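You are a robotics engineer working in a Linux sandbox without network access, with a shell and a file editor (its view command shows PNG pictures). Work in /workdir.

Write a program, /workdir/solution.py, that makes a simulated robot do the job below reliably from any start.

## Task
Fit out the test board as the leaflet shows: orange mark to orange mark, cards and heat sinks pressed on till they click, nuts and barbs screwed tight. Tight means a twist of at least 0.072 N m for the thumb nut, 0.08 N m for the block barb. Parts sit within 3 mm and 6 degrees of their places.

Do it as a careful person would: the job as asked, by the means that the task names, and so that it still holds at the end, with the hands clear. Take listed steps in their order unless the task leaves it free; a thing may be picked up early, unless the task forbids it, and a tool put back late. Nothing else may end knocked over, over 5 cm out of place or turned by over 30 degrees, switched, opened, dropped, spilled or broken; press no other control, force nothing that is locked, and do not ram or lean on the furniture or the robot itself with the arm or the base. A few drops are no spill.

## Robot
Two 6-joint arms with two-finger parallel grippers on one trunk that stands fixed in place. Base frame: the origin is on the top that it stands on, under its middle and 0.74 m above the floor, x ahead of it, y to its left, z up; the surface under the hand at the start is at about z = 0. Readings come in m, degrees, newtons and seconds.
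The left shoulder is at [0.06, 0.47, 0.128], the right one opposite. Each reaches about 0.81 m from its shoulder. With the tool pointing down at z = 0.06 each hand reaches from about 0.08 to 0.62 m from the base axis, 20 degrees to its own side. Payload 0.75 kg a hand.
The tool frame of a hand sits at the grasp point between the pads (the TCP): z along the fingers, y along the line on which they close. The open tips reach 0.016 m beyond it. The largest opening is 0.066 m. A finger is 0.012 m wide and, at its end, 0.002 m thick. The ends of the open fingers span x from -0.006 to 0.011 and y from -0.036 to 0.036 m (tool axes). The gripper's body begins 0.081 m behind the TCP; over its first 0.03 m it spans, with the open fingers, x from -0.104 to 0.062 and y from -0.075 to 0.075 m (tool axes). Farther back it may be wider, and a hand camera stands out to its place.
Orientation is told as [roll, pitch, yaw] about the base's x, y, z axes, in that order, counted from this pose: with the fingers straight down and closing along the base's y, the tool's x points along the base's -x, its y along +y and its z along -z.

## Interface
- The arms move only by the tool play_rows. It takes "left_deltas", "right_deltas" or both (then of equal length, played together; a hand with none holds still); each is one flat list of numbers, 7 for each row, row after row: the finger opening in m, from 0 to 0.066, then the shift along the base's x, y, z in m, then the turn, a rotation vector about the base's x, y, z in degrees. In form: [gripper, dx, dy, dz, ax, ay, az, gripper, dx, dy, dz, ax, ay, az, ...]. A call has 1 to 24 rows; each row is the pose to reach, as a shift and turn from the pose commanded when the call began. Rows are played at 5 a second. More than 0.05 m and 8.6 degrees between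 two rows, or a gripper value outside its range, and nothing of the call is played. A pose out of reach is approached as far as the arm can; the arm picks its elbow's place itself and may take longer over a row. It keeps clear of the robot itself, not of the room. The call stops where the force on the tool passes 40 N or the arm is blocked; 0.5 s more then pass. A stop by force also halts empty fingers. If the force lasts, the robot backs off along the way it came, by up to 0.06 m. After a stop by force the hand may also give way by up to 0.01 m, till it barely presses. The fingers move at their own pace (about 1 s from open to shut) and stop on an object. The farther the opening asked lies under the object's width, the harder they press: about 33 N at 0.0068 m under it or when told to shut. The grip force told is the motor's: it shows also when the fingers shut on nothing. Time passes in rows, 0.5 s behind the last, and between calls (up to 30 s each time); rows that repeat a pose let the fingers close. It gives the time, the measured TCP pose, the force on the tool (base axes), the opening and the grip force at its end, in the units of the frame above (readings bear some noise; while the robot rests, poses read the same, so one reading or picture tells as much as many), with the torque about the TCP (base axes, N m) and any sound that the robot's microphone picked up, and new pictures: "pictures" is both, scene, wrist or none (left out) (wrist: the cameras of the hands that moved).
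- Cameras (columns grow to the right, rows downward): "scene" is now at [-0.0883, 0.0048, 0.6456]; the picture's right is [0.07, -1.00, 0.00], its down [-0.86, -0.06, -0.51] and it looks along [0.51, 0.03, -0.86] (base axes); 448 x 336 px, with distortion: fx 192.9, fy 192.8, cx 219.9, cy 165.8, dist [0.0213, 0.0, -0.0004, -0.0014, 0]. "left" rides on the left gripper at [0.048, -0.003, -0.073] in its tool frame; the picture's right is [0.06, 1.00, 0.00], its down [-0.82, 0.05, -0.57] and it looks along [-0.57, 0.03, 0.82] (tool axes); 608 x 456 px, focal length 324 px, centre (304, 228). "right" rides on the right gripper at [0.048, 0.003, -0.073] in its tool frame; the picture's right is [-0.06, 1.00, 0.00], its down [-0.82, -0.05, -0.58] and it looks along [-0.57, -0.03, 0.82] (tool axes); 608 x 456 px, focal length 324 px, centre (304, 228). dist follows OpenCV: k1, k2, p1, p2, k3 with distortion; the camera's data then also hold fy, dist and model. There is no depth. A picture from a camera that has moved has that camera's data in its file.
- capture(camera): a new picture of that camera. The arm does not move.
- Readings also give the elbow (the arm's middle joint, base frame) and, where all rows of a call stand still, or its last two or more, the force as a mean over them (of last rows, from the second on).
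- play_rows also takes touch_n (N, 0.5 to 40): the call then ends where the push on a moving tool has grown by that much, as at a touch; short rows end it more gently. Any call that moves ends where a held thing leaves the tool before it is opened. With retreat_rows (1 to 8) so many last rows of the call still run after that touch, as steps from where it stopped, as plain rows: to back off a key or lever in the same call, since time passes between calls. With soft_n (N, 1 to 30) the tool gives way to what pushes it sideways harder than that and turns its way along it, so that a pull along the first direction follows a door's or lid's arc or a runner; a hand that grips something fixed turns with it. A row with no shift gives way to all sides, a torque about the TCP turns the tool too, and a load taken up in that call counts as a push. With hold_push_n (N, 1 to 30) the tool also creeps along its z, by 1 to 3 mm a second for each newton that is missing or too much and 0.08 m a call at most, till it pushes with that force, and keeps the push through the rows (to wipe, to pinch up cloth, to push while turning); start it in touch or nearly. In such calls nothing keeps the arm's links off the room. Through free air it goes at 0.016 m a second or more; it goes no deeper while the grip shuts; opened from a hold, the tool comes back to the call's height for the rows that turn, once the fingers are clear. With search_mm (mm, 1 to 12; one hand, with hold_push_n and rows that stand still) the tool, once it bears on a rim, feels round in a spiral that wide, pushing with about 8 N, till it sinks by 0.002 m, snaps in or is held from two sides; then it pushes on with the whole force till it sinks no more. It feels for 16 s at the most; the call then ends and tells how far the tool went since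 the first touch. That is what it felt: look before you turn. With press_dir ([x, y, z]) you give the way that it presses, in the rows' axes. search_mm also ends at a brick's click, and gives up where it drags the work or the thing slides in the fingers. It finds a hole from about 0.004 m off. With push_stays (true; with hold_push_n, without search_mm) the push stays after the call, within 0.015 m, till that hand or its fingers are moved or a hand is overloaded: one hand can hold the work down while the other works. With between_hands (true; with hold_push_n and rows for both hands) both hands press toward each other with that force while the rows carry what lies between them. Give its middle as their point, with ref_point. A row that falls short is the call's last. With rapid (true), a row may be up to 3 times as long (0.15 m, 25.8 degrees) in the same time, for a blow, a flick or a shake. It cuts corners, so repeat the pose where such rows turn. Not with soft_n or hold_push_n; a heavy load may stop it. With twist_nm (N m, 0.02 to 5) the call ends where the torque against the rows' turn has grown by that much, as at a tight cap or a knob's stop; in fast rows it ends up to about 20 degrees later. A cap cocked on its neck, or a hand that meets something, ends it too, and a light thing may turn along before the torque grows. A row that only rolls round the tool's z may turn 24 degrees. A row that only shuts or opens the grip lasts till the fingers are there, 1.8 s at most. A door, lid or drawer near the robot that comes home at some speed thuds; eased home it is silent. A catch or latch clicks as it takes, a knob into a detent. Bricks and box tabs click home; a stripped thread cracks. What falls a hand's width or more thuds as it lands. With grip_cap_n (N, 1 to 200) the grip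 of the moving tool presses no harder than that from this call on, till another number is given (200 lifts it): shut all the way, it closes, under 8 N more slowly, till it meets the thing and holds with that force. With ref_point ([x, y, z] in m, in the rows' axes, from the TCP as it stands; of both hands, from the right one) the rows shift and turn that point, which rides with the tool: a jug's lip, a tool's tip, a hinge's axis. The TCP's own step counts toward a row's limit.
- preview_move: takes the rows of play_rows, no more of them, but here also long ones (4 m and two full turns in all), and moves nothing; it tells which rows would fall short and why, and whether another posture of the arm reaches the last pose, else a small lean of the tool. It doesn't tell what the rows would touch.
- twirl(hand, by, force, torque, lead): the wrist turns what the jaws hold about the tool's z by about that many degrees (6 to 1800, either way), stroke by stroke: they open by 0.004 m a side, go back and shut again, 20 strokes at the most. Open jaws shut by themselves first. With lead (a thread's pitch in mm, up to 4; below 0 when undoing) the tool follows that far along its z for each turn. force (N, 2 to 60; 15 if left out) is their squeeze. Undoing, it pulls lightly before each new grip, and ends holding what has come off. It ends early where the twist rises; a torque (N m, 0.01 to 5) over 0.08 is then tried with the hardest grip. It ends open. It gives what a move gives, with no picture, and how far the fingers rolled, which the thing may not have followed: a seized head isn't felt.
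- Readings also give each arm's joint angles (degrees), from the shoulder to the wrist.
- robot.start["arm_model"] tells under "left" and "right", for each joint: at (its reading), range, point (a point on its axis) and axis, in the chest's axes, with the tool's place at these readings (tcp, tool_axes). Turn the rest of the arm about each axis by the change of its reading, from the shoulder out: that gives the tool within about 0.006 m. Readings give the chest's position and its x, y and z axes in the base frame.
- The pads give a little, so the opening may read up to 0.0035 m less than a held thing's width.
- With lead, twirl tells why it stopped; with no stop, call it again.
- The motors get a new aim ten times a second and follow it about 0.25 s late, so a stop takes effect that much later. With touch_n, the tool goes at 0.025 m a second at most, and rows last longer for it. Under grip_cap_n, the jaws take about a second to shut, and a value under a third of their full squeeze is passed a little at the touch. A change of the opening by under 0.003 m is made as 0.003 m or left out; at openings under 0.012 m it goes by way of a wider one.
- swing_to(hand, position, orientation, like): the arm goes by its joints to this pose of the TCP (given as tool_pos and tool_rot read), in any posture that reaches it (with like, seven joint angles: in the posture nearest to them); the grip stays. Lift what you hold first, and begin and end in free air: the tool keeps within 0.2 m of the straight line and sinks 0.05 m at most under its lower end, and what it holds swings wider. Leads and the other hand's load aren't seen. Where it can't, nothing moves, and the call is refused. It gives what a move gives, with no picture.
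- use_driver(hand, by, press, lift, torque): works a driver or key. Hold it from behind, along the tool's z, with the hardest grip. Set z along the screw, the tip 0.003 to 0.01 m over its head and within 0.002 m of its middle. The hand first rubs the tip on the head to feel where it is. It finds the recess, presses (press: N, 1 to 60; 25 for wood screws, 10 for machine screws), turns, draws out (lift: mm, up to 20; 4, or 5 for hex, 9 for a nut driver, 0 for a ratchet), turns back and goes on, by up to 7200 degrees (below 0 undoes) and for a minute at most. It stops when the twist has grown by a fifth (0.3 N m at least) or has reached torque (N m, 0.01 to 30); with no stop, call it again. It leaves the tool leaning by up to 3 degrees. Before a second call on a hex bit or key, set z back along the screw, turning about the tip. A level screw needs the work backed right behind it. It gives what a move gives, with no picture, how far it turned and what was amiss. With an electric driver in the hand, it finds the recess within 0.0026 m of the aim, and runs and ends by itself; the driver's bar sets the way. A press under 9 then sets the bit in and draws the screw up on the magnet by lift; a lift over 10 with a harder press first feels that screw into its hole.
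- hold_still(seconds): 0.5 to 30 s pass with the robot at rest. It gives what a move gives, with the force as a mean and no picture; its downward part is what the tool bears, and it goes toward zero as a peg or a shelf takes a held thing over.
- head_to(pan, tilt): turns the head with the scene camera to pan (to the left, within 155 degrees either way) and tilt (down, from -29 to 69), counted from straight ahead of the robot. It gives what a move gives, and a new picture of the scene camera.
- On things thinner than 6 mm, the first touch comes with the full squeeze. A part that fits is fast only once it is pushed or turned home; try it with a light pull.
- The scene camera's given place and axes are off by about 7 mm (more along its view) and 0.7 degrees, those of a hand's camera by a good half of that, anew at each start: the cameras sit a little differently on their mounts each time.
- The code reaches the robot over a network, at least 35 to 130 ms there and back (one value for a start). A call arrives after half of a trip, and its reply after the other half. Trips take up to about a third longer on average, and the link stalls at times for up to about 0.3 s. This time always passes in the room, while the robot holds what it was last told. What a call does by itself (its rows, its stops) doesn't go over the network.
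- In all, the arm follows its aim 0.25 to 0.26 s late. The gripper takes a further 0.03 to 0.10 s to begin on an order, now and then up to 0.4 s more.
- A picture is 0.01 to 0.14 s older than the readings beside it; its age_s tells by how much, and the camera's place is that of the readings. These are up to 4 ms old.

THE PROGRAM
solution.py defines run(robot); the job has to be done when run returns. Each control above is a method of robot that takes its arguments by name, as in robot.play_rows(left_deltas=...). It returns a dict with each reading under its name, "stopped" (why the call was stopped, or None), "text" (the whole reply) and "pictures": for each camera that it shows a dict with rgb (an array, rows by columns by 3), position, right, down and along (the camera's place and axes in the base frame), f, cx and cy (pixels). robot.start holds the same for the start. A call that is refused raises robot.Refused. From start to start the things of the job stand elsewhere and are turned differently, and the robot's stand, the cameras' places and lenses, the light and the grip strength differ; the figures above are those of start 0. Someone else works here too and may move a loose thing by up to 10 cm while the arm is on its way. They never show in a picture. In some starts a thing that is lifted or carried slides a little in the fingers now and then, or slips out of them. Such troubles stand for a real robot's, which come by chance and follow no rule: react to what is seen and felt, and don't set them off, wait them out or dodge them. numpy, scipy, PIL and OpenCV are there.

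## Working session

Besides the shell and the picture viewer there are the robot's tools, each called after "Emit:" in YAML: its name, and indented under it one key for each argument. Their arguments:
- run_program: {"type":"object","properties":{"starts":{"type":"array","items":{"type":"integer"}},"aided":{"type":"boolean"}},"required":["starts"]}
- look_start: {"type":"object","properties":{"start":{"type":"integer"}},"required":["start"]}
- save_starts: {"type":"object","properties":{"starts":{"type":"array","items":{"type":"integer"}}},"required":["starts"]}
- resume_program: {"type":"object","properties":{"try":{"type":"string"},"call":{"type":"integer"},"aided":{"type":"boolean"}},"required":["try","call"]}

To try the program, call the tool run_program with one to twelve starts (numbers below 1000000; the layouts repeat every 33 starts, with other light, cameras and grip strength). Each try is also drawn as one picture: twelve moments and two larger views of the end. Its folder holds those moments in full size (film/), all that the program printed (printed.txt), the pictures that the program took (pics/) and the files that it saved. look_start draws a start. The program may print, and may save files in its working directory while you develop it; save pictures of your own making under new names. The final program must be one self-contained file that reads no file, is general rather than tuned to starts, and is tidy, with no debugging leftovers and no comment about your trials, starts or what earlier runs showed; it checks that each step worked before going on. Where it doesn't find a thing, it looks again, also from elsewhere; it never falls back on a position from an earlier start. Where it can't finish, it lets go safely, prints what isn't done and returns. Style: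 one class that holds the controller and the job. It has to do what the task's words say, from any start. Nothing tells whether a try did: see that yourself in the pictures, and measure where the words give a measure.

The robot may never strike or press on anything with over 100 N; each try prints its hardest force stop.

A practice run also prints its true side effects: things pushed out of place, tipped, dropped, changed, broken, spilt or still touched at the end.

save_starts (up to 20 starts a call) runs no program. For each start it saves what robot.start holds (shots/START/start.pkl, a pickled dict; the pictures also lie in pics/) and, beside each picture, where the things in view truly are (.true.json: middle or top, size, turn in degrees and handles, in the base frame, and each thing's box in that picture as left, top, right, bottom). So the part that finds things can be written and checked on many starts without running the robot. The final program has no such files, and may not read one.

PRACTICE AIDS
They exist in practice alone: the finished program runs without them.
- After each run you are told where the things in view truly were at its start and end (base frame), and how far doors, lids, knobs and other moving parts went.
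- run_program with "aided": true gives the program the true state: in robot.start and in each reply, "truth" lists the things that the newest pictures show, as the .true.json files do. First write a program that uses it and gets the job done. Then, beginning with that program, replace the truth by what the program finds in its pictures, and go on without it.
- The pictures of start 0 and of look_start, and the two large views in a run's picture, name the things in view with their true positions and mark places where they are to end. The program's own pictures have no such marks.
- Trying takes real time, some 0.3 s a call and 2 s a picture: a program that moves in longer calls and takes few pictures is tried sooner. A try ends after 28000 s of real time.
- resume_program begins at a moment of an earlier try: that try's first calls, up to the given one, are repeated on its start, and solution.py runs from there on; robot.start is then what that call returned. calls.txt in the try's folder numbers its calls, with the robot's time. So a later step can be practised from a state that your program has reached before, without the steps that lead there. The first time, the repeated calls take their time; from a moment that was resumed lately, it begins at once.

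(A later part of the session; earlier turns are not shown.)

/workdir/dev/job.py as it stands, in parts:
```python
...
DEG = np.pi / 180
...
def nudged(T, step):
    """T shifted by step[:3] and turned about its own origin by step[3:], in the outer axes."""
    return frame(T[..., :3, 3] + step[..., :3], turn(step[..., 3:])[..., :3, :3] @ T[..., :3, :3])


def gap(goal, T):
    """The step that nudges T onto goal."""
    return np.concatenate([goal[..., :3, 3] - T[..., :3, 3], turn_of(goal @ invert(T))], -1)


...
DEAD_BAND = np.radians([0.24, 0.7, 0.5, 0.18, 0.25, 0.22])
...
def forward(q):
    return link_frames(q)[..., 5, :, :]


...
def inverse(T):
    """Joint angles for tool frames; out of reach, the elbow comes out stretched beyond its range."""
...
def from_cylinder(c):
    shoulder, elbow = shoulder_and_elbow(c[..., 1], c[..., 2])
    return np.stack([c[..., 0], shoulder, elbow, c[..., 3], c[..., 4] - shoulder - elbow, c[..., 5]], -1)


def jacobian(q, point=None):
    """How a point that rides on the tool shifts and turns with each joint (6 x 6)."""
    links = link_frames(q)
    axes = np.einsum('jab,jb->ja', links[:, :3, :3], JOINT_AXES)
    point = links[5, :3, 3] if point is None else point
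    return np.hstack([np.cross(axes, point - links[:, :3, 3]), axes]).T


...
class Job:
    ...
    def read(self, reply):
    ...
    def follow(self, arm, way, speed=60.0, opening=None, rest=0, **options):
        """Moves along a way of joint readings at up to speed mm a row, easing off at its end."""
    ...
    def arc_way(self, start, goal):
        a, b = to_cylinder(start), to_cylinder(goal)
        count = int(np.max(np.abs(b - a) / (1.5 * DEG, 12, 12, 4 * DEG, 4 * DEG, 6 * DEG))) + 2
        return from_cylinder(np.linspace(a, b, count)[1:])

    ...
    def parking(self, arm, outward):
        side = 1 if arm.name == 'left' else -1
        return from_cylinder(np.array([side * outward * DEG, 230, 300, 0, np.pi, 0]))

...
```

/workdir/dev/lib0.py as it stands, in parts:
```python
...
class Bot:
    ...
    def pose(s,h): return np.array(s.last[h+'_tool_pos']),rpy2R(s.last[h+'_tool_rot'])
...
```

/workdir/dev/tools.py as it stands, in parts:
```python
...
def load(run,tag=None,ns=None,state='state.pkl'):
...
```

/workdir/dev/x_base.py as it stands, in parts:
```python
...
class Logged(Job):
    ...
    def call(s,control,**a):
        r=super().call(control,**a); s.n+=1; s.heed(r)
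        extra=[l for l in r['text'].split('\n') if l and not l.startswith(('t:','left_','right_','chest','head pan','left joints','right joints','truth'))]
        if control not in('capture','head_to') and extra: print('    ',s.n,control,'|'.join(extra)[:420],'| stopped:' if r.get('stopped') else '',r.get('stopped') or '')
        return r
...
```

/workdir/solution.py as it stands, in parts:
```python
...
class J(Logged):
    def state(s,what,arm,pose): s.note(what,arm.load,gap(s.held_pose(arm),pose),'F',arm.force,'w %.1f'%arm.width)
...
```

```bash
cd /workdir && sed -i "s/'right joints','truth'))\]/'right joints','truth','stops so far'))]/" dev/x_base.py && cat > dev/lg.sh <<'E'
#!/bin/bash
# lg.sh run [extra exclusion regex]
grep -v -E "^saved|stops so far: [0-9]+, the hardest at [0-9]+ N  $|stray \[${2:+|$2}" /workdir/runs/$1/out.txt | sed -e 's/; the commanded pose.*//' -e "s/stray change.*//" -e "s/{'stopped.*//" -e 's/-0\.0\b/0/g' -e 's/\b0\.0\b/0/g' -e 's/  */ /g' | cut -c1-230
E
chmod +x dev/lg.sh; for s in 7 1 12; do echo XXXX $s; dev/lg.sh 014_start$s " grip \[|arrived|slid\?| lower | hover |peek seen|stand-off|settled \[[^F]*$"; done
```

```text
XXXX 7
[('block barb', 1)]
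===== processor
 96 examined 0.68 0.96 [0 0 0 | 0 0 0] 0.14 right 0 processor at [ -19.9 -230.1 11. ] up [-0.22 -0.01 0.97] true [ -20. -230. 11.] yaw 3.0 tilt 13
 105 closed -0.60 9.30 
 115 settled [2.7 0 6.4 | 0.1 0.1 -0.5] F [ 0.2 -1.4 -1.9] w 36.9 
 116 probe [2.9 -0.5 1.9 | 0.5 -0.4 0.3] F [ 1.5 2.4 10.3] w 36.8 
 true [ 3. 0. 21.] yaw -90.0 tilt 3 
 126 verified [3.1 -0.3 1.7 | 0.6 -1.0 0.1] 0.58 processor at [ 0. 0. 19.8] up [0. 0. 1.] true [ 3. 0. 21.] yaw -90.0 tilt 3
===== water block
 130 examined 0.50 0.92 [0 0 -0.2 | 0 0 0] 0.14 right 0 water block at [ 123.7 -238.9 13.9] up [-0. 0. 1.] true [ 124. -239. 14.] yaw 63.0 tilt 0
 139 closed 1.40 31.40 
 149 settled [4.2 -0.7 30.7 | 0.1 -0.1 -0.3] F [ 2.7 5.4 -2.8] w 53.6 
 150 probe [-0.9 -0.5 22.2 | 0.1 0.1 -0.2] F [ 0.8 -1.5 -0.6] w 53.6 
 151 down [-1.0 0 2.7 | 0.3 -0.3 -0.1] F [-1.3 -4. 8.5] w 53.6 
 true [-1. 0. 38.] yaw 90.0 tilt 0 
 162 verified [-0.6 0.3 2.0 | -0.3 -2.0 0] 0.46 water block at [ 0. 0. 35.7] up [0. 0. 1.] true [-1. 0. 38.] yaw 90.0 tilt 2
===== mounting spring
 168 examined 0.58 0.85 [0 0 -0.1 | 0 0 0] 0.01 right 6 mounting spring at [ 32.8 -161.4 9.1] up [0.01 0.01 1. ] true [ 33. -161. 9.] yaw -168.0 tilt 0
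 177 closed -1.50 31.50 
 187 settled [-2.4 0.1 24.4 | -0.2 0.4 0.1] F [ 4. 7.9 -0.9] w 10.5 
 188 probe [0.7 -1.5 18.8 | 0.1 -0.2 -0.1] F [1.4 4.7 1.1] w 10.5 
 189 down [0.4 -1.2 0.8 | 0.5 -0.3 0.1] F [1. 0.9 4.2] w 10.5 
 true [ 44. -40. 40.] yaw 67.0 tilt 1 
 199 verified [-0.8 -0.7 3.2 | 0.3 0.2 -0.1] 0.50 mounting spring at [ 44. -40. 38.4] up [0. 0. 1.] true [ 43. -40. 42.] yaw 65.0 tilt 1
===== thumb nut
 203 examined 0.62 0.94 [0 0 0.5 | 0 0 0] 0.05 right 6 thumb nut at [ -20.8 -134.4 12.9] up [ 0. -0. 1.] true [ -21. -134. 13.] yaw -165.0 tilt 0
 212 closed -1.90 32.40 
 222 settled [1.6 -0.6 12.8 | 0 -0.1 -0.6] F [-1.6 -1.8 -0.5] w 15.7 
 223 probe [-0.3 -0.4 6.0 | -0.1 0.2 0.4] F [ 1.9 2. 10. ] w 15.7 
 224 down [-0.3 -0.4 5.9 | 0.2 0 0.2] F [-1.7 -3. 16.2] w 15.7 
 true [ 44. -40. 60.] yaw 174.0 tilt 0 
 226 pressed [-0.3 -0.4 5.9 | 0.1 0 0.2] F [-1.6 -3.2 11. ] w 15.7 
 227 twirl fingers rolled: 360.0|strokes: 5 
 227 twirled [0.9 1.1 5.4 | -1.1 1.0 -26.9] F [-2. -2.3 -0.1] w 26.0 
 true [ 44. -40. 59.] yaw 175.0 tilt 0 
 229 twirl fingers rolled: 333.0|strokes: 6 
 229 twirled [1.6 0.4 8.4 | -2.7 2.6 -145.5] F [-2.9 -4.9 -0.4] w 66.0 
 true [ 44. -40. 58.] yaw -152.0 tilt 0 
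 231 twirl fingers rolled: 0|strokes: 0|stopped: the grip shut on nothing | stopped: the grip shut on nothing
 231 twirled [-7.7 8.4 8.6 | -2.6 3.2 -112.1] F [-0.6 0.9 0.8] w 0 
 true [ 44. -40. 58.] yaw 173.0 tilt 0 
 241 verified [-0.3 0.1 5.0 | 3.0 1.9 0] 0.55 thumb nut at [ 44. -40. 53.] up [0. 0. 1.] true [ 44. -40. 58.] yaw 173.0 tilt 0
===== block barb
 245 examined 0.47 0.86 [0 0 -0.6 | 0 0 0] 10.36 right 60 block barb at [ 129.5 -154.2 9.9] up [-1. -0. 0.] true [ 130. -154. 10.] yaw -111.0 tilt 90
 253 closed -1.80 31.80 
 259 put [-0.9 -0.1 -1.7 | 0.1 0.1 0.3] 
 267 examined 0.51 0.84 [0 0 -0.5 | 0 0 0] 5.01 right 396 block barb at [ 118.4 -184.9 9.9] up [-1. 0. 0.01] true [ 118. -185. 10.] yaw 167.0 tilt 90
 276 closed -1.90 31.90 
 282 put [-1.5 -0.2 -1.7 | 0 -0.1 -0.1] 
 290 examined 0.44 0.99 [0 0 -0.7 | 0 0 0] 0.11 right 3 block barb at [ 122.3 -396.7 14.6] up [-0.01 -0.01 1. ] true [ 123. -397. 14.] yaw -123.0 tilt 0
 299 closed -1.70 31.50 
 309 settled [-1.8 1.3 8.8 | 0.1 -0.1 0.2] F [2.2 4.5 0.4] w 18.3 
 310 probe [-0.5 0.9 4.1 | 0.1 -0.4 0.2] F [-0.2 1.8 11.7] w 18.3 
 true [ -1. -22. 65.] yaw -108.0 tilt 2 
 312 pressed [-0.5 0.5 4.2 | 0 -0.3 0.4] F [0.4 0.1 5.2] w 18.3 
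 313 twirl fingers rolled: 360.0|strokes: 5 
 313 twirled [1.5 -3.3 4.7 | -2.5 2.2 -76.0] F [-0.9 -0.5 -1. ] w 66.0 
 true [ -1. -23. 64.] yaw -97.0 tilt 2 
 315 twirl fingers rolled: 670.0|strokes: 7 
 315 twirled [-1.1 -3.6 5.2 | -3.1 1.6 -142.6] F [-1. -2.2 -1.5] w 29.6 
 true [ -2. -23. 62.] yaw -36.0 tilt 2 
 317 twirl fingers rolled: 97.0|strokes: 4|stopped: the twist at the wrist rose to the torque asked for | stopped: the twist at the wrist rose to the torque asked for
 317 twirled [-0.1 -0.5 -1.1 | -1.6 1.8 -79.2] F [1.5 4.2 0.8] w 50.2 
 true [ -1. -23. 61.] yaw -109.0 tilt 2 
 327 verified [-0.8 -1.0 1.7 | -1.3 -1.2 0.6] 0.50 block barb at [ 0. -22. 59.3] up [0. 0. 1.] true [ -1. -23. 61.] yaw -109.0 tilt 2
XXXX 1
[('thumb nut', 1)]
===== processor
 104 examined 0.79 1.11 [0 0 0 | 0 0 0] 0.05 right 0 processor at [ -61.7 -234. 12.3] up [0.27 0. 0.96] true [ -61. -234. 12.] yaw 0 tilt 16
 113 closed -0.50 8.70 
SETBACK no place for the processor
===== water block
 125 examined 0.50 0.92 [0 0 0 | 0 0 0] 0.05 right 1 water block at [ 135.1 -279.5 13.9] up [-0. -0. 1.] true [ 135. -279. 14.] yaw 152.0 tilt 0
 134 closed 1.30 32.80 
 145 settled [-3.5 2.8 32.0 | 0.3 -0.4 0.4] F [-4.4 -9.2 -4.1] w 53.5 
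 146 probe [0.3 -1.0 21.4 | 0.2 0 0] F [ 1. 3. -0.1] w 53.5 
 147 down [-0.6 -0.6 0.3 | 0.2 -0.2 -0.3] F [1.9 2.4 7.8] w 53.5 
 true [ 0. 0. 36.] yaw 90.0 tilt 0 
 158 verified [-0.5 -0.4 0.3 | -0.4 -0.4 -0.4] 0.45 water block at [ 0. 0. 35.7] up [0. 0. 1.] true [ 0. 0. 36.] yaw 90.0 tilt 0
===== block barb
 164 examined 0.43 0.80 [0 0 0.1 | 0 0 0] 11.29 right 83 block barb at [-158.3 -78.8 9.8] up [-1. 0. -0.] true [-158. -79. 10.] yaw -110.0 tilt 90
 172 closed -1.80 32.90 
 178 put [-0.3 1.8 -1.6 | 0.1 0 0.3] 
 186 examined 0.50 0.88 [0 0 -0.3 | 0 0 0] 5.04 right 276 block barb at [ 110.8 -189.2 10.1] up [-1. -0. 0.02] true [ 111. -189. 10.] yaw 70.0 tilt 90
 194 closed -2.00 32.50 
 200 put [-0.8 2.9 -1.1 | 0.1 -0.1 0.3] 
 208 examined 0.58 0.83 [0 0 -0.6 | 0 0 0] 4.88 right 396 block barb at [ 310.5 -253.9 9.8] up [-1. 0. -0.01] true [ 310. -254. 10.] yaw 151.0 tilt 90
 217 closed -1.80 32.90 
 223 put [3.3 1.6 -2.0 | 0.3 -0.8 -0.4] 
 231 examined 0.41 1.02 [0 0 0.1 | 0 0 0] 0.03 right 10 block barb at [ 138.8 -218.8 14.5] up [ 0. -0.01 1. ] true [ 139. -218. 14.] yaw 23.0 tilt 0
 240 closed -1.80 32.80 
 250 settled [-3.5 1.8 9.4 | -0.1 -0.3 0.6] F [-2.7 -4.6 -1.5] w 18.2 
 251 probe [0.2 -0.3 4.2 | -0.1 0 -0.3] F [ 0.3 2.7 11.4] w 18.2 
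 true [ 0. -23. 64.] yaw -72.0 tilt 0 
 253 pressed [0.1 -0.3 4.1 | 0 0 -0.4] F [2.1 3.1 6.6] w 18.2 
 254 twirl fingers rolled: 288.0|strokes: 4 
 254 twirled [1.8 -2.6 3.4 | 0.6 1.3 -149.6] F [ 1. -0.2 0.8] w 65.5 
 true [ 1. -21. 63.] yaw 1.0 tilt 0 
 256 twirl fingers rolled: 181.0|strokes: 3 
 256 twirled [2.7 -0.8 -4.5 | -0.6 1.2 -151.1] F [0.7 0.5 1. ] w 65.5 
 true [ 0. -21. 62.] yaw -180.0 tilt 0 
 258 twirl fingers rolled: 70.0|strokes: 2|stopped: the twist at the wrist rose to the torque asked for | stopped: the twist at the wrist rose to the torque asked for
 258 twirled [-1.5 6.7 -2.1 | -1.0 1.6 -140.1] F [ 0.2 -0.2 -1. ] w 33.4 
 true [ 0. -23. 62.] yaw 129.0 tilt 0 
 268 verified [-0.2 -0.8 1.3 | 2.8 -1.1 -1.1] 0.46 block barb at [ 0. -22. 59.3] up [0. 0. 1.] true [ 0. -23. 62.] yaw 129.0 tilt 0
===== mounting spring
 272 examined 0.50 0.86 [0 0 -0.3 | 0 0 0] 0.00 right 6 mounting spring at [ 159.2 -164.5 9. ] up [ 0. -0. 1.] true [ 159. -164. 9.] yaw 139.0 tilt 0
 281 closed -0.70 32.60 
 291 settled [1.2 -1.4 29.9 | 0 0.2 -0.6] F [-3.3 -6.4 -1.1] w 11.3 
 292 probe [-0.8 -0.2 20.4 | -0.1 -0.1 0.2] F [1.4 1.1 1.6] w 11.3 
 293 down [-0.6 -0.4 0.1 | 0.2 -0.1 -0.1] F [ 0.7 1.5 11.6] w 11.3 
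 true [ 44. -40. 39.] yaw 138.0 tilt 0 
 303 verified [0 -0.1 0.3 | 2.3 -4.8 -1.0] 0.48 mounting spring at [ 44. -40. 38.4] up [0. 0. 1.] true [ 43. -41. 39.] yaw 138.0 tilt 0
===== thumb nut
 307 examined 0.54 0.84 [0 0 0.4 | 0 0 0] 0.12 right 5 thumb nut at [ -90.4 -127. 12.9] up [-0.01 0. 1. ] true [ -91. -127. 13.] yaw -111.0 tilt 0
 315 closed -0.80 32.70 
 325 settled [4.5 -0.7 15.0 | 0.6 0 -0.4] F [-2.6 -4. -0.7] w 16.8 
 326 probe [0 0.7 6.4 | 0.3 -0.5 -0.3] F [2.7 2.5 1.7] w 16.8 
 327 down [0.5 0.6 5.4 | 0.6 -0.6 -0.3] F [ 0.4 0.9 15.1] w 16.8 
 true [ 44. -40. 60.] yaw -114.0 tilt 0 
 329 pressed [0.5 0.6 5.4 | 0.6 -0.7 -0.3] F [ 0.9 0.4 11.7] w 16.8 
 330 twirl fingers rolled: 350.0|strokes: 5 
 330 twirled [0.3 -4.3 -3.2 | 0.4 6.1 -150.5] F [1.9 2.4 0.1] w 65.8 
 true [ 44. -40. 59.] yaw -112.0 tilt 0 
 332 twirl fingers rolled: 201.0|strokes: 4|stopped: the twist at the wrist rose to the torque asked for | stopped: the twist at the wrist rose to the torque asked for
 332 twirled [-1.3 -1.4 -33.2 | -0.9 4.7 -118.4] F [0.4 0.7 0.2] w 65.8 
 true [ 44. -40. 59.] yaw 67.0 tilt 0 
 342 verified [-0.2 0 5.5 | -0.9 2.9 -0.5] 0.52 thumb nut at [ 44. -40. 53.] up [0. 0. 1.] true [ 44. -40. 59.] yaw 67.0 tilt 0
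XXXX 12
[('mounting spring', 3), ('block barb', 1)]
===== graphics card
 98 examined 0.79 0.96 [0 0 -0.2 | 0 0 0] 6.13 left 64 graphics card at [240.7 321.3 8.4] up [ 1. 0. -0.] 
 107 closed -0.60 33.30 
 119 closed -0.30 33.90 
 132 settled [-2.4 1.5 19.0 | -0.3 -0.1 0.4] F [-2.6 -2.4 1. ] w 16.2 
 133 probe [-0.2 1.4 11.5 | 0.5 -0.2 -0.1] F [0.9 3. 1.7] w 16.2 
 134 down [-0.3 2.3 2.3 | 1.0 -0.2 0] F [1.6 1.6 6.9] w 16.2 
 
 136 pressed 12 [0.2 3.6 1.6 | 1.8 0.1 -0.5] F [-1.3 -1.9 15.1] w 16.2 
 
 138 play_rows heard: snap 
 138 pressed 22 [-0.2 3.5 0.4 | 2.4 -0.1 -0.6] F [ -8.4 -11.6 23.8] w 16.2 
 
 140 pressed 30 [0.1 5.0 -1.1 | 3.2 -0.2 -0.6] F [-14.2 -18.8 30.2] w 16.2 
 
 145 verified [-0.4 -0.1 -0.2 | 0.3 0.1 0.3] 0.51 graphics card at [126.6 10. 48. ] up [0. 0. 1.] 
===== memory stick
 150 examined 0.55 0.85 [0 0 0 | 0 0 0] 0.02 left 1 memory stick at [ -7.3 255. 22.9] up [0.02 0.22 0.97] true [ -8. 251. 22.] yaw -90.0 tilt 0
 159 closed -0.90 33.30 
 169 settled [2.0 1.2 16.9 | 0 0.1 0] F [ 3.4 -5.1 -1.2] w 5.8 
 170 probe [-0.3 0 10.7 | -0.1 -0.1 -0.1] F [ 0.1 -1. 3. ] w 5.8 
 171 down [0.2 -1.4 5.1 | -0.6 -0.4 -0.1] F [-2.2 3.1 16.6] w 5.9 
 true [ 0. 77. 39.] yaw -90.0 tilt 1 
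 173 pressed 12 [0.2 -1.4 5.1 | -0.6 -0.4 -0.1] F [-1.6 2. 13.3] w 5.9 
 true [ 0. 77. 39.] yaw -90.0 tilt 1 
 175 pressed 22 [0.3 -2.0 4.7 | -0.8 -0.6 -0.1] F [-5. 7. 25.1] w 6.0 
 true [ 0. 77. 38.] yaw -90.0 tilt 1 
 177 play_rows heard: snap 
 177 pressed 30 [3.4 -1.2 -9.5 | -1.4 -1.0 0] F [-6.9 11.9 30.1] w 6.0 
 true [ 0. 78. 35.] yaw -90.0 tilt 0 
 187 verified [0.2 -0.1 0.9 | -0.7 0.8 0] 0.53 memory stick at [ 0. 78. 34.] up [0. 0. 1.] true [ 0. 78. 35.] yaw -90.0 tilt 1
===== narrow heat sink
 191 examined 0.58 1.00 [0 0 -0.8 | 0 0 0] 17.78 left 55 narrow heat sink at [-88.2 498.3 7.2] up [-1. 0. 0.01] true [-88. 499. 7.] yaw -95.0 tilt 90
 198 closed -1.20 33.20 
 204 put [0.1 -0.2 -0.4 | -0.4 0 0.2] 
 212 examined 0.58 1.07 [0 0 -0.6 | 0 0 0] 10.62 left 26 narrow heat sink at [-85.9 398.3 6.9] up [-1. 0.01 -0.03] true [-86. 399. 7.] yaw 60.0 tilt 90
 221 closed -1.20 32.70 
 227 put [1.6 -1.9 0 | -0.3 -0.5 -0.2] 
 235 examined 0.52 0.99 [0 0 -0.3 | 0 0 0] 6.56 left 34 narrow heat sink at [235. 304.2 7.1] up [-1. 0. 0.] true [235. 304. 7.] yaw -134.0 tilt 90
 244 closed -1.20 33.20 
 250 put [-0.3 -0.9 0 | -0.2 -0.1 -0.2] 
 258 examined 0.49 0.95 [0 0 0 | 0 0 0] inf left 0 narrow heat sink at [-85.3 399.2 5.5] up [-0.97 0.03 -0.23] true [-84. 401. 7.] yaw 154.0 tilt 90
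SETBACK no grasp gets the narrow heat sink fitted
===== square heat sink
SETBACK the square heat sink is not where it was
===== long heat sink
 274 examined 0.46 1.00 [0 0 -0.4 | 0 0 0] inf left 0 long heat sink at [ 99.3 403.2 7.3] up [-0.06 0. 1. ] true [100. 403. 7.] yaw 29.0 tilt 0
SETBACK no grasp gets the long heat sink fitted
```

```bash
cd /workdir && cat dev/lag2.py | head -40; cat > dev/lag3.py <<'E'
import sys; sys.path.insert(0,'/workdir/dev')
from tools import *
def chain(run):
    st=pickle.load(open(f'/workdir/runs/{run}/state.pkl','rb')); C={}; out=[]; last={}
    txt=open(f'/workdir/runs/{run}/out.txt').read()
    for n,name,q0,l0,rows,q1,l1,F,ok,o in st['moves']:
        if name not in C: C[name]=forward(q0)
        lag,anchor,aims=l0,q0,[]
        for q in rows:
            mv=np.abs(q-anchor)>0.04*DEG; lag,anchor=np.where(mv,np.sign(q-anchor)*DEAD_BAND,lag),np.where(mv,q,anchor); aims.append(q+lag)
        steps=gap(forward(np.array(aims)),forward(q0+l0)); c0=inverse(C[name]); cs=inverse(nudged(C[name],steps)); C[name]=nudged(C[name],steps[-1])
        bad=name in last and np.abs(last[name]-q0).max()>0.3*DEG
        out.append(Record(n=n,name=name,q0=q0,q1=q1,c0=c0,cs=cs,c1=cs[-1],goal=rows[-1],F=F,ok=ok,o=o,rows=rows,bad=bad)); last[name]=q1
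        if not ok or 'hold_push_n' in o: C[name]=forward(q1)
    return out
if __name__=='__main__':
  for m in chain(sys.argv[1]):
    if int(sys.argv[2])<=m.n<=int(sys.argv[3]): print(m.n,m.name[0],len(m.rows),'q',(m.q1[:3]/DEG).round(0),'dq',((m.q1-m.q0)/DEG).round(2)[[0,1,2,4]],'miss',((m.q1-m.goal)/DEG)[[0,1,2,4]],'lag',((m.c1-m.q1)/DEG),m.F,'T'*m.o['touches'])
E
python3 dev/lag3.py 014_start0 160 226
```

```text
from bmap1 import *
import sys
for run in ('010_start0','010_start13'):
  L=pickle.load(open(f'/workdir/runs/{run}/log.pkl','rb')); h='left'; out=[]; cum=np.zeros(6)
  for a,b in zip(L[3:],L[4:]):
    if 'left_deltas' not in b[2]: continue
    D=np.array(b[2][h+'_deltas']).reshape(-1,7); r=a[3]; p,R=np.array(r[h+'_tool_pos']),rpy2R(r[h+'_tool_rot']); q=ik(h,p,R)
    dc=np.degrees(ik(h,p+D[-1,1:4],rv(D[-1,4:])@R)-q); cum+=dc
    out.append(np.r_[cum,np.degrees(theta(h,b[3][h+'_joint angles'])),np.array(b[3][h+'_tool_pos'])*1000])
  A=np.array(out); A[:,6:]-=A[0,6:]
  im=np.full((6*150,len(A)*7+20,3),255,np.uint8)
  for j in range(6):
    y0=j*150+75
    for g in range(-3,4): cv2.line(im,(0,y0+g*20),(2000,y0+g*20),(225,225,225),1)
    for c,col in ((j,(0,0,255)),(6+j,(255,0,0))):
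        P=np.c_[10+np.arange(len(A))*7,y0-A[:,c]*20-20].astype(np.int32); cv2.polylines(im,[P],0,col,1)
  cv2.imwrite(f'/workdir/v/{run}.png',im)
  if run=='010_start0':
    for i,(a,b) in enumerate(zip(A[:62],A[1:])): print(i,np.round(b[:6]-a[:6],2)+0,np.round(b[6:12]-a[6:12],1)+0,np.round(b[12:]-a[12:],1)+0)
cv2.imwrite('/workdir/v/a.png',np.hstack([cv2.imread(f'/workdir/v/{r}.png') for r in ('010_start0','010_start13')]))
print(L[-1][3]['text'])
160 r 6 q [ 57. -15. 139.] dq [ -0.84 -21.    28.32 -30.43] miss [-0.6  -0.47 -0.21  0.9 ] lag [-0.94 -0.53  1.    2.89 -0.73 -3.43] [2.4 4.2 0.4] 
161 r 1 q [ 57. -15. 139.] dq [-0.01 -0.02  0.02  0.01] miss [-0.01 -0.02  0.02  0.01] lag [-0.93 -0.51  0.99  2.88 -0.74 -3.41] [1.9 3.8 0.2] T
163 r 1 q [ 57. -15. 139.] dq [-0.04 -0.03  0.04  0.04] miss [-0.04 -0.03  0.04  0.04] lag [-0.89 -0.48  0.95  2.82 -0.77 -3.46] [2.2 2.7 0.1] T
164 r 5 q [ 70.   8. 116.] dq [ 13.12  22.79 -22.79  19.32] miss [ 0.05  0.44  0.32 -0.43] lag [-0.25 -0.03 -0.25  0.55 -0.54 -0.83] [-0.4 -4.7 -1.4] 
166 r 4 q [ 70.  11. 118.] dq [-0.31  3.36  1.94 -5.39] miss [-0.1   0.17 -0.03  0.12] lag [-0.63 -0.24  0.85  0.81 -1.19 -0.99] [0.3 0.5 1.9] 
167 r 2 q [ 70.  11. 118.] dq [ 0.29  0.09  0.57 -1.18] miss [ 0.21 -0.23  0.29 -0.32] lag [-0.37 -0.    0.58  0.99 -0.86 -1.11] [1. 0. 1.] 
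168 r 2 q [ 70.  12. 118.] dq [-0.47  0.11 -0.39  0.52] miss [-0.26 -0.13 -0.1   0.19] lag [-0.57  0.14 -0.32  0.65 -0.58 -0.8 ] [-1.5 -4.3  1. ] 
169 r 2 q [ 70.  12. 118.] dq [ 0.56  0.14  0.36 -0.18] miss [0.3  0.01 0.26 0.01] lag [-0.4   0.11  0.42  1.05 -1.07 -1.35] [ 0.3 -0.8  1.6] 
170 r 1 q [ 70.  12. 118.] dq [ 0.02  0.17 -0.08  0.13] miss [ 0.02  0.17 -0.08  0.13] lag [-0.42 -0.06  0.51  1.   -1.2  -1.43] [-0.4  0.5  3.9] T
171 r 3 q [ 70.  12. 118.] dq [-0.02 -0.05  0.08 -0.12] miss [-0.02 -0.05  0.08 -0.12] lag [-0.4  -0.01  0.43  0.96 -1.08 -1.39] [ 0.  -0.5  4.8] T
172 r 6 q [ 71.   8. 115.] dq [ 0.08 -4.19 -3.79  7.81] miss [ 0.01  0.39 -0.97  0.38] lag [-0.42 -1.56  0.27  1.04 -0.95 -1.25] [-0.8  0.2 -4.2] 
174 r 8 q [55. 40. 56.] dq [-15.05  32.04 -58.13  26.55] miss [-0.36  0.25  0.94 -0.59] lag [-0.4  -0.4  -0.24  0.9  -0.61 -0.69] [-4.8 -7.7 -1.6] 
175 r 3 q [56. 40. 57.] dq [ 0.44  0.4   0.96 -2.13] miss [ 0.09  0.21 -0.37 -0.01] lag [-0.01 -0.66  1.23  0.38 -1.15 -0.23] [0.4 0.7 2.5] 
177 r 3 q [57. 40. 59.] dq [ 0.58 -0.2   1.97 -1.69] miss [ 0.13  0.31  0.07 -0.01] lag [-0.13 -2.33  1.08  0.68 -1.12 -0.44] [ 6.1  8.6 -0.5] 
178 r 2 q [56. 40. 59.] dq [-0.4   0.   -0.06 -0.02] miss [-0.27  0.27 -0.12  0.13] lag [-0.34 -2.58  1.17  0.97 -1.22 -0.61] [ 3.   4.4 -1.5] 
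179 r 2 q [57. 40. 59.] dq [ 0.56 -0.24  0.03 -0.02] miss [ 0.28  0.03 -0.09  0.11] lag [-0.14 -2.59  1.24  0.84 -1.33 -0.42] [ 4.6  6.3 -1. ] 
180 r 2 q [56. 39. 60.] dq [-0.54 -0.43  0.6  -0.78] miss [-0.26 -0.4   0.51 -0.67] lag [-0.37 -2.18  0.72  1.   -0.64 -0.47] [ 5.1  6.9 -1.1] 
181 r 2 q [57. 39. 59.] dq [ 0.42 -0.05 -0.7   1.11] miss [ 0.17 -0.45 -0.19  0.44] lag [-0.05 -0.8  -0.01  0.5  -0.62 -0.25] [-2.9 -6.5 -1.9] 
182 r 8 q [56. 40. 60.] dq [-0.29  0.76  0.57 -1.35] miss [-0.12  0.02 -0.46  0.22] lag [-0.42 -0.9   1.58  0.48 -1.38 -0.56] [0.6 1.4 2.6] T
184 r 3 q [56. 40. 58.] dq [ 0.24 -0.11 -1.87  2.32] miss [ 0.11  0.41 -0.73  0.43] lag [-0.17 -2.54  0.59  0.66 -1.   -0.41] [ 0.8  1.  -3.2] 
186 r 3 q [57. 40. 59.] dq [ 0.01  0.01  1.22 -0.92] miss [ 0.   -0.15  0.69 -0.6 ] lag [-0.17 -1.1   1.07  0.47 -0.95 -0.46] [2.2 2.7 2.1] 
187 r 2 q [56. 40. 58.] dq [-0.02 -0.03 -0.66  0.78] miss [-0.02 -0.21 -0.1   0.34] lag [-0.14 -0.84  0.12  0.54 -0.78 -0.51] [-3.7 -5.6 -1.3] 
188 r 2 q [57. 40. 59.] dq [ 0.08 -0.02  0.08 -0.49] miss [ 0.06 -0.24 -0.02 -0.15] lag [-0.21 -0.64  1.19  0.89 -1.14 -0.83] [0.2 1.1 1.6] 
189 r 2 q [56. 40. 58.] dq [-0.16  0.29 -0.08  0.6 ] miss [-0.11  0.05 -0.1   0.45] lag [-0.49 -0.71  1.3   0.67 -1.09 -0.41] [-0.1  1.1  1.3] 
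190 r 2 q [57. 40. 59.] dq [ 0.17 -0.08  0.21 -0.98] miss [ 0.06 -0.03  0.11 -0.54] lag [-0.08 -2.02  1.12  0.46 -1.03 -0.42] [5.3 7.8 0.7] 
191 r 5 q [56. 40. 60.] dq [-0.11  0.07  1.13 -0.91] miss [-0.04 -0.23  0.39 -0.32] lag [-0.52 -0.47  0.86  0.62 -0.77 -0.45] [2.8 4.  2. ] T
192 r 10 q [56. 41. 62.] dq [-0.02  1.06  2.35 -3.48] miss [-0.04 -0.3   0.24 -0.15] lag [-0.47 -0.47  1.16  1.01 -1.   -0.62] [0.1 1.3 3.8] T
194 r 1 q [56. 41. 62.] dq [ 0.01  0.01  0.18 -0.01] miss [ 0.01  0.01  0.18 -0.01] lag [-0.48 -0.49  0.98  0.88 -0.99 -0.59] [0.1 1.3 4.1] T
195 r 2 q [56. 41. 62.] dq [-0.05 -0.03  0.07 -0.08] miss [-0.05 -0.03  0.07 -0.08] lag [-0.43 -0.46  0.91  0.74 -0.91 -0.51] [1.4 0.9 5.7] T
196 r 5 q [56. 40. 58.] dq [ 0.09 -0.92 -4.87  6.21] miss [-0.04  0.58 -0.57  0.55] lag [-0.04 -2.56  0.61  0.39 -1.06 -0.36] [-0.3  0.4 -2.9] 
198 r 2 q [54. 39. 54.] dq [-2.   -1.24 -3.59  3.53] miss [-0.33  0.57 -1.3   0.74] lag [-0.24 -2.94  1.63  0.89 -1.63 -0.95] [ 0.6  1.1 -2.7] 
199 r 1 q [54. 39. 54.] dq [-0.01 -0.19  0.04 -0.1 ] miss [-0.01 -0.19  0.04 -0.1 ] lag [-0.23 -2.75  1.59  0.81 -1.53 -0.55] [ 3.3  3.8 -1.1] T
201 r 7 q [39. 44. 51.] dq [-15.77   5.28  -2.54   5.49] miss [ 0.45 -0.86  0.6  -0.85] lag [-0.35 -1.25  1.71  0.96 -1.16 -0.94] [-3.  -1.7 -0.6] 
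203 r 7 q [63. 16. 99.] dq [ 23.95 -28.15  47.81 -28.72] miss [ 0.1  -0.12 -0.15  0.72] lag [ 0.16 -2.1   1.44  0.76 -1.6  -1.06] [ 3.7  5.8 -1.3] 
205 r 7 q [ 73.   4. 122.] dq [ 10.16 -12.33  23.08 -34.76] miss [-0.18 -0.38 -0.05  0.5 ] lag [-0.38 -1.24  0.84  2.59 -0.77 -3.11] [ 2.4  4.4 -0.1] 
207 r 1 q [ 73.   3. 123.] dq [-0.01 -0.09  0.21 -0.11] miss [-0.01 -0.09  0.21 -0.11] lag [-0.37 -1.15  0.63  2.51 -0.66 -3.01] [ 1.5  5.5 -2. ] T
208 r 6 q [65. 22. 98.] dq [ -7.74  18.08 -24.68  33.39] miss [ 0.1   0.06  0.07 -0.02] lag [-0.46 -0.27  0.14  1.12 -0.86 -1.1 ] [-2.3 -5.   0.8] 
210 r 4 q [66. 24. 99.] dq [ 1.28  2.87  1.57 -4.39] miss [-0.03  0.12  0.05  0.11] lag [ 0.04 -0.43  1.17  1.15 -1.48 -1.15] [0.  0.9 1.2] 
211 r 2 q [ 67.  25. 100.] dq [ 0.32  0.32  0.39 -0.93] miss [ 0.11  0.03  0.28 -0.24] lag [-0.05 -0.47  0.91  1.12 -1.27 -1.06] [-1.  -0.8  1.2] 
212 r 2 q [66. 25. 99.] dq [-0.22 -0.05 -0.49  0.41] miss [-0.11 -0.02 -0.21  0.18] lag [-0.42 -0.42  0.09  1.23 -0.94 -1.38] [-2.9 -5.1  0.4] 
213 r 2 q [ 67.  25. 100.] dq [ 0.17  0.06  0.55 -0.66] miss [ 0.06  0.04  0.34 -0.49] lag [ 0.   -0.48  0.77  1.04 -0.95 -0.94] [1.2 2.  1.8] 
214 r 1 q [ 67.  25. 100.] dq [ 0.01 -0.01  0.04 -0.03] miss [ 0.01 -0.01  0.04 -0.03] lag [-0.01 -0.47  0.73  1.03 -0.93 -0.93] [ 0.9 -0.2  4. ] T
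215 r 3 q [ 67.  25. 100.] dq [0. 0. 0. 0.] miss [0. 0. 0. 0.] lag [-0.01 -0.47  0.73  1.03 -0.93 -0.93] [1.3 0.7 3.9] T
216 r 6 q [67. 21. 97.] dq [ 0.23 -3.7  -3.14  6.16] miss [ 0.18  0.18 -0.69  0.34] lag [-0.19 -1.84  0.22  1.03 -0.76 -1.07] [-0.4 -0.2 -3.7] 
218 r 8 q [53. 52. 36.] dq [-13.42  30.49 -60.77  21.01] miss [-0.3   1.58 -2.29  0.41] lag [-0.   -2.69  4.19  0.74 -3.12 -1.14] [-7.5 -9.5 -2.3] 
219 r 3 q [54. 50. 42.] dq [ 0.69 -1.41  6.08 -3.31] miss [0.41 0.21 0.65 0.05] lag [ 0.08 -3.88  3.68  0.79 -2.74 -1.38] [ 8.3 11.6  0.9] 
221 r 3 q [54. 50. 42.] dq [-0.54  0.11 -0.19 -0.74] miss [-0.1  -0.17  0.41 -0.5 ] lag [-0.3  -2.45  2.59  0.94 -2.41 -1.11] [-0.3 -0.7 -0.5] 
222 r 2 q [54. 50. 42.] dq [ 0.23 -0.17 -0.26  0.72] miss [ 0.13 -0.35 -0.02  0.4 ] lag [ 0.05 -2.12  2.64  0.89 -2.32 -0.99] [-5.6 -6.4 -1.1] 
223 r 2 q [53. 50. 41.] dq [-0.4   0.04 -0.14 -0.58] miss [-0.26 -0.31 -0.15 -0.18] lag [-0.17 -1.82  2.84  0.71 -2.66 -1.15] [-3.  -5.3  0.3] 
224 r 2 q [54. 50. 42.] dq [0.65 0.09 0.64 0.26] miss [ 0.39 -0.22  0.48  0.08] lag [-0.07 -1.62  3.2   0.63 -2.23 -1.13] [0.4 1.6 1.2] 
225 r 2 q [53. 51. 41.] dq [-0.67  0.96 -1.47 -0.4 ] miss [-0.28  0.75 -0.98 -0.33] lag [-0.27 -2.35  3.22  0.89 -2.43 -1.39] [4.  4.9 2.9] 
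226 r 5 q [54. 50. 43.] dq [ 0.36 -0.93  2.68 -1.08] miss [ 0.09 -0.3   0.57 -0.23] lag [ 0.12 -3.27  3.26  0.69 -2.   -1.3 ] [10.1 13.1  0.4] T
```

```bash
cd /workdir && cp solution.py dev/x_fit1.py && cat > solution.py <<'E'
import sys; sys.path.insert(0,'/workdir/dev')
from x_base import *
def run(robot):
    j=Logged(robot); L=[]
    for a in j.arms: j.follow(a,j.arc_way(a.q,j.parking(a,10)),50)
    a=j.arms[j.start_no%2]; sg=1 if a.name=='right' else -1
    q=from_cylinder(np.array([sg*56*DEG,535,190,0,np.pi,0])); j.follow(a,j.arc_way(a.q,q),40,rest=2)
    C=[a.q+a.lag]
    def go(tag,rows):
        rows=C[0]+np.atleast_2d(rows); st=gap(forward(rows),forward(C[0])); q0=a.q
        r=j.call('play_rows',**{a.name+'_deltas':np.c_[np.full(len(st),0.066),st[:,:3]/1000,st[:,3:]/DEG].ravel().tolist()},pictures='none')
        L.append((tag,rows-C[0],q0,a.q,a.force,r[a.name+'_ft_torque'],r[a.name+'_joint angles'])); C[0]=rows[-1]
    d=np.linalg.solve(jacobian(q),[0,0,-1,0,0,0]); d[0]=0.05*DEG; d[3]=d[5]=0.05*DEG
    ramp=lambda v,n,rest=0:np.outer(np.r_[np.arange(1,n+1)/n,[1]*rest],v)
    s=np.sign(d)
    go('load',ramp(2*DEG*s,8))
    for k in range(10): go('1mm/1',ramp(d,1))
    go('wait',np.zeros((10,6)))
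    for k in range(5): go('1mm/5',ramp(d,5))
    for k in range(4): go('3mm/1',ramp(3*d,1)); go('wait',np.zeros((3,6)))
    for k in range(4): go('3mm/6',ramp(3*d,6))
    go('wait',np.zeros((10,6)))
    for k in range(10): go('.4mm/1',ramp(0.4*d,1))
    go('up',ramp(-45*d-3*DEG*s,8))
    for k in range(14): go('rev',ramp(0.2*DEG*s,1))
    for n in (3,8):
      for k in range(5): go('loop%d'%n,np.vstack([ramp(-1.6*2*DEAD_BAND*s,2,1),-3.2*DEAD_BAND*s+ramp(3.2*DEAD_BAND*s+(k>2)*0.5*d,n)]))
    for k in range(8):
        t=(0,0,0,1,1,-1,-1,-0.5)[k]*d; amp=np.linspace(2.2,0.3,12)*(-1)**np.arange(12)
        go('dither',np.vstack([t+np.outer(amp,DEAD_BAND*s),t]))
    for k in range(8):
        t=(0,0,0,1,1,-1,-1,-0.5)[k]*d; amp=np.linspace(4,0.5,20)*(-1)**np.arange(20)
        go('dither2',np.vstack([t+np.outer(amp,DEAD_BAND*s),t]))
    pickle.dump((d,L),open('L.pkl','wb'))
E
```

```text
(no output)
```

Emit:
run_program:
  starts: [0,1,7]

```text
start 0: the program crashed; ended at 115 s after 77 calls; force stops 0; side effects: none; picture: runs/015_start0/film.png
truly, at the start (base frame, m): processor middle [0.243, -0.183, 0.016], turned 0.0 degrees; water block middle [0.416, -0.236, 0.014], turned -174.0 degrees; mounting spring middle [0.43, -0.151, 0.009], turned -143.0 degrees; narrow heat sink middle [0.298, 0.428, 0.007], turned 167.0 degrees; long heat sink middle [0.055, 0.15, 0.007], turned 35.0 degrees; square heat sink middle [0.487, 0.466, 0.008], turned -48.0 degrees; thumb nut middle [0.193, 0.047, 0.008], turned 87.0 degrees; thumb nut middle [0.136, -0.098, 0.008], turned 3.0 degrees; thumb nut middle [0.068, -0.311, 0.008], turned -9.0 degrees; thumb nut middle [0.069, -0.225, 0.008], turned 89.0 degrees; block barb middle [0.317, -0.274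, 0.014], turned -47.0 degrees; block barb middle [0.564, -0.176, 0.01], turned 1.0 degrees; memory stick middle [0.295, 0.308, 0.022], turned -90.0 degrees; memory stick middle [0.295, 0.276, 0.022], turned -90.0 degrees; memory stick middle [0.295, 0.244, 0.022], turned 90.0 degrees; memory stick middle [0.295, 0.212, 0.022], turned -90.0 degrees
truly, at the end (base frame, m): processor middle [0.243, -0.183, 0.016], turned 0.0 degrees; water block middle [0.416, -0.236, 0.014], turned -174.0 degrees; narrow heat sink middle [0.298, 0.428, 0.007], turned 167.0 degrees; long heat sink middle [0.055, 0.15, 0.007], turned 35.0 degrees; square heat sink middle [0.487, 0.466, 0.008], turned -48.0 degrees; thumb nut middle [0.193, 0.047, 0.008], turned 87.0 degrees; thumb nut middle [0.136, -0.098, 0.008], turned 3.0 degrees; thumb nut middle [0.068, -0.311, 0.008], turned -9.0 degrees; thumb nut middle [0.069, -0.225, 0.008], turned 89.0 degrees; block barb middle [0.317, -0.274, 0.014], turned -47.0 degrees; block barb middle [0.564, -0.176, 0.01], turned 1.0 degrees; memory stick middle [0.295, 0.308, 0.022], turned -90.0 degrees; memory stick middle [0.295, 0.276, 0.022], turned -90.0 degrees; memory stick middle [0.295, 0.244, 0.022], turned 90.0 degrees; memory stick middle [0.295, 0.212, 0.022], turned -90.0 degrees; graphics card middle [0.499, 0.262, 0.008], turned -87.0 degrees
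Traceback (most recent call last):
  File "solution.py", line 33, in run
    go('dither2',np.vstack([t+np.outer(amp,DEAD_BAND*s),t]))
    ~~^^^^^^^^^^^^^^^^^^^^^^^^^^^^^^^^^^^^^^^^^^^^^^^^^^^^^^
  File "solution.py", line 11, in go
    r=j.call('play_rows',**{a.name+'_deltas':np.c_[np.full(len(st),0.066),st[:,:3]/1000,st[:,3:]/DEG].ravel().tolist()},pictures='none')
  File "/workdir/dev/x_base.py", line 33, in call
    r=super().call(control,**a); s.n+=1; s.heed(r)
  File "/workdir/dev/job.py", line 1114, in call
    self.reply = getattr(self.robot, control)(**arguments)
                 ~~~~~~~~~~~~~~~~~~~~~~~~~~~~^^^^^^^^^^^^^
Refused: row 2 steps farther than a row can; nothing moved

start 1: the program crashed; ended at 117 s after 77 calls; force stops 0; side effects: none; picture: runs/015_start1/film.png
truly, at the start (base frame, m): processor middle [0.242, -0.209, 0.012], turned 0.0 degrees; water block middle [0.438, -0.254, 0.014], turned 152.0 degrees; mounting spring middle [0.329, -0.236, 0.013], turned -124.0 degrees; mounting spring middle [0.462, -0.139, 0.009], turned 139.0 degrees; narrow heat sink middle [0.12, 0.072, 0.007], turned 43.0 degrees; long heat sink middle [0.176, 0.358, 0.007], turned 162.0 degrees; square heat sink middle [0.498, 0.442, 0.008], turned -74.0 degrees; thumb nut middle [0.481, -0.068, 0.008], turned 85.0 degrees; thumb nut middle [0.17, -0.122, 0.008], turned 155.0 degrees; thumb nut middle [0.212, -0.102, 0.013], turned -111.0 degrees; thumb nut middle [0.036, -0.138, 0.008], turned 23.0 degrees; block barb middle [0.145, -0.054, 0.01], turned -110.0 degrees; block barb middle [0.378, -0.144, 0.01], turned -125.0 degrees; memory stick middle [0.295, 0.308, 0.022], turned -90.0 degrees; memory stick middle [0.295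, 0.276, 0.022], turned -90.0 degrees; memory stick middle [0.295, 0.244, 0.022], turned 90.0 degrees
truly, at the end (base frame, m): processor middle [0.242, -0.209, 0.012], turned 0.0 degrees; water block middle [0.438, -0.254, 0.014], turned 152.0 degrees; narrow heat sink middle [0.12, 0.072, 0.007], turned 43.0 degrees; long heat sink middle [0.176, 0.358, 0.007], turned 162.0 degrees; square heat sink middle [0.498, 0.442, 0.008], turned -74.0 degrees; thumb nut middle [0.17, -0.122, 0.008], turned 155.0 degrees; thumb nut middle [0.212, -0.102, 0.013], turned -111.0 degrees; thumb nut middle [0.036, -0.138, 0.008], turned 23.0 degrees; block barb middle [0.145, -0.054, 0.01], turned -110.0 degrees; block barb middle [0.378, -0.144, 0.01], turned -125.0 degrees; memory stick middle [0.295, 0.308, 0.022], turned -90.0 degrees; memory stick middle [0.295, 0.276, 0.022], turned -90.0 degrees; memory stick middle [0.295, 0.244, 0.022], turned 90.0 degrees; memory stick middle [0.295, 0.212, 0.022], turned -90.0 degrees; graphics card middle [0.487, 0.257, 0.008], turned 90.0 degrees; leaflet middle [0.616, 0.046, 0.133], turned -90.0 degrees
Traceback (most recent call last):
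  File "solution.py", line 33, in run
    go('dither2',np.vstack([t+np.outer(amp,DEAD_BAND*s),t]))
    ~~^^^^^^^^^^^^^^^^^^^^^^^^^^^^^^^^^^^^^^^^^^^^^^^^^^^^^^
  File "solution.py", line 11, in go
    r=j.call('play_rows',**{a.name+'_deltas':np.c_[np.full(len(st),0.066),st[:,:3]/1000,st[:,3:]/DEG].ravel().tolist()},pictures='none')
  File "/workdir/dev/x_base.py", line 33, in call
    r=super().call(control,**a); s.n+=1; s.heed(r)
  File "/workdir/dev/job.py", line 1114, in call
    self.reply = getattr(self.robot, control)(**arguments)
                 ~~~~~~~~~~~~~~~~~~~~~~~~~~~~^^^^^^^^^^^^^
Refused: row 2 steps farther than a row can; nothing moved

start 7: the program crashed; ended at 118 s after 77 calls; force stops 0; side effects: none; picture: runs/015_start7/film.png
truly, at the start (base frame, m): processor middle [0.233, -0.205, 0.011], turned 3.0 degrees; water block middle [0.377, -0.214, 0.014], turned 63.0 degrees; mounting spring middle [0.025, -0.341, 0.009], turned 92.0 degrees; mounting spring middle [0.286, -0.136, 0.009], turned -168.0 degrees; narrow heat sink middle [0.113, 0.265, 0.007], turned -97.0 degrees; long heat sink middle [0.036, 0.261, 0.007], turned -38.0 degrees; square heat sink middle [0.315, 0.372, 0.008], turned 62.0 degrees; thumb nut middle [0.061, -0.047, 0.008], turned -161.0 degrees; thumb nut middle [0.132, -0.263, 0.008], turned -22.0 degrees; thumb nut middle [0.045, -0.193, 0.008], turned -109.0 degrees; thumb nut middle [0.232, -0.109, 0.013], turned -165.0 degrees; block barb middle [0.383, -0.129, 0.01], turned -111.0 degrees; block barb middle [0.094, -0.114, 0.01], turned -59.0 degrees; memory stick middle [0.245, 0.308, 0.022], turned -90.0 degrees; memory stick middle [0.245, 0.276, 0.022], turned -90.0 degrees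; memory stick middle [0.245, 0.244, 0.022], turned 90.0 degrees
truly, at the end (base frame, m): processor middle [0.233, -0.205, 0.011], turned 3.0 degrees; water block middle [0.377, -0.214, 0.014], turned 63.0 degrees; mounting spring middle [0.025, -0.341, 0.009], turned 92.0 degrees; narrow heat sink middle [0.113, 0.265, 0.007], turned -97.0 degrees; long heat sink middle [0.036, 0.261, 0.007], turned -38.0 degrees; square heat sink middle [0.315, 0.372, 0.008], turned 62.0 degrees; thumb nut middle [0.061, -0.047, 0.008], turned -161.0 degrees; thumb nut middle [0.132, -0.263, 0.008], turned -22.0 degrees; thumb nut middle [0.045, -0.193, 0.008], turned -109.0 degrees; thumb nut middle [0.232, -0.109, 0.013], turned -165.0 degrees; block barb middle [0.383, -0.129, 0.01], turned -111.0 degrees; block barb middle [0.094, -0.114, 0.01], turned -59.0 degrees; memory stick middle [0.245, 0.308, 0.022], turned -90.0 degrees; memory stick middle [0.245, 0.276, 0.022], turned -90.0 degrees; memory stick middle [0.245, 0.244, 0.022], turned 90.0 degrees; memory stick middle [0.245, 0.212, 0.022], turned -90.0 degrees
Traceback (most recent call last):
  File "solution.py", line 33, in run
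    go('dither2',np.vstack([t+np.outer(amp,DEAD_BAND*s),t]))
    ~~^^^^^^^^^^^^^^^^^^^^^^^^^^^^^^^^^^^^^^^^^^^^^^^^^^^^^^
  File "solution.py", line 11, in go
    r=j.call('play_rows',**{a.name+'_deltas':np.c_[np.full(len(st),0.066),st[:,:3]/1000,st[:,3:]/DEG].ravel().tolist()},pictures='none')
  File "/workdir/dev/x_base.py", line 33, in call
    r=super().call(control,**a); s.n+=1; s.heed(r)
  File "/workdir/dev/job.py", line 1114, in call
    self.reply = getattr(self.robot, control)(**arguments)
                 ~~~~~~~~~~~~~~~~~~~~~~~~~~~~^^^^^^^^^^^^^
Refused: row 2 steps farther than a row can; nothing moved
```

```bash
cd /workdir && sed -i "s/pictures='none')/pictures='none',rapid=tag=='dither2')/; s/C\[0\]=rows\[-1\]/C[0]=rows[-1]; pickle.dump((d,L),open('L.pkl','wb'))/" solution.py && cat > dev/lag4.py <<'E'
import sys; sys.path.insert(0,'/workdir/dev')
from tools import *
for run in sys.argv[1:]:
    d,L=pickle.load(open(f'/workdir/runs/{run}/L.pkl','rb')); print(run,d/DEG); lag=np.zeros(6); off=np.zeros(3)
    for tag,rows,q0,q1,F,T,ja in L:
        lag+=rows[-1]-(q1-q0); J=jacobian(q1); tau=J.T@np.r_[np.array(F)/1000,T]
        print('%-7s'%tag,'lag',' '.join('%5.2f'%x for x in lag/DEG),' mm',' '.join('%5.1f'%x for x in (J@lag)[:3]),' tau',' '.join('%5.2f'%x for x in tau[[0,1,2,4]]))
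E
```

```text
(no output)
```

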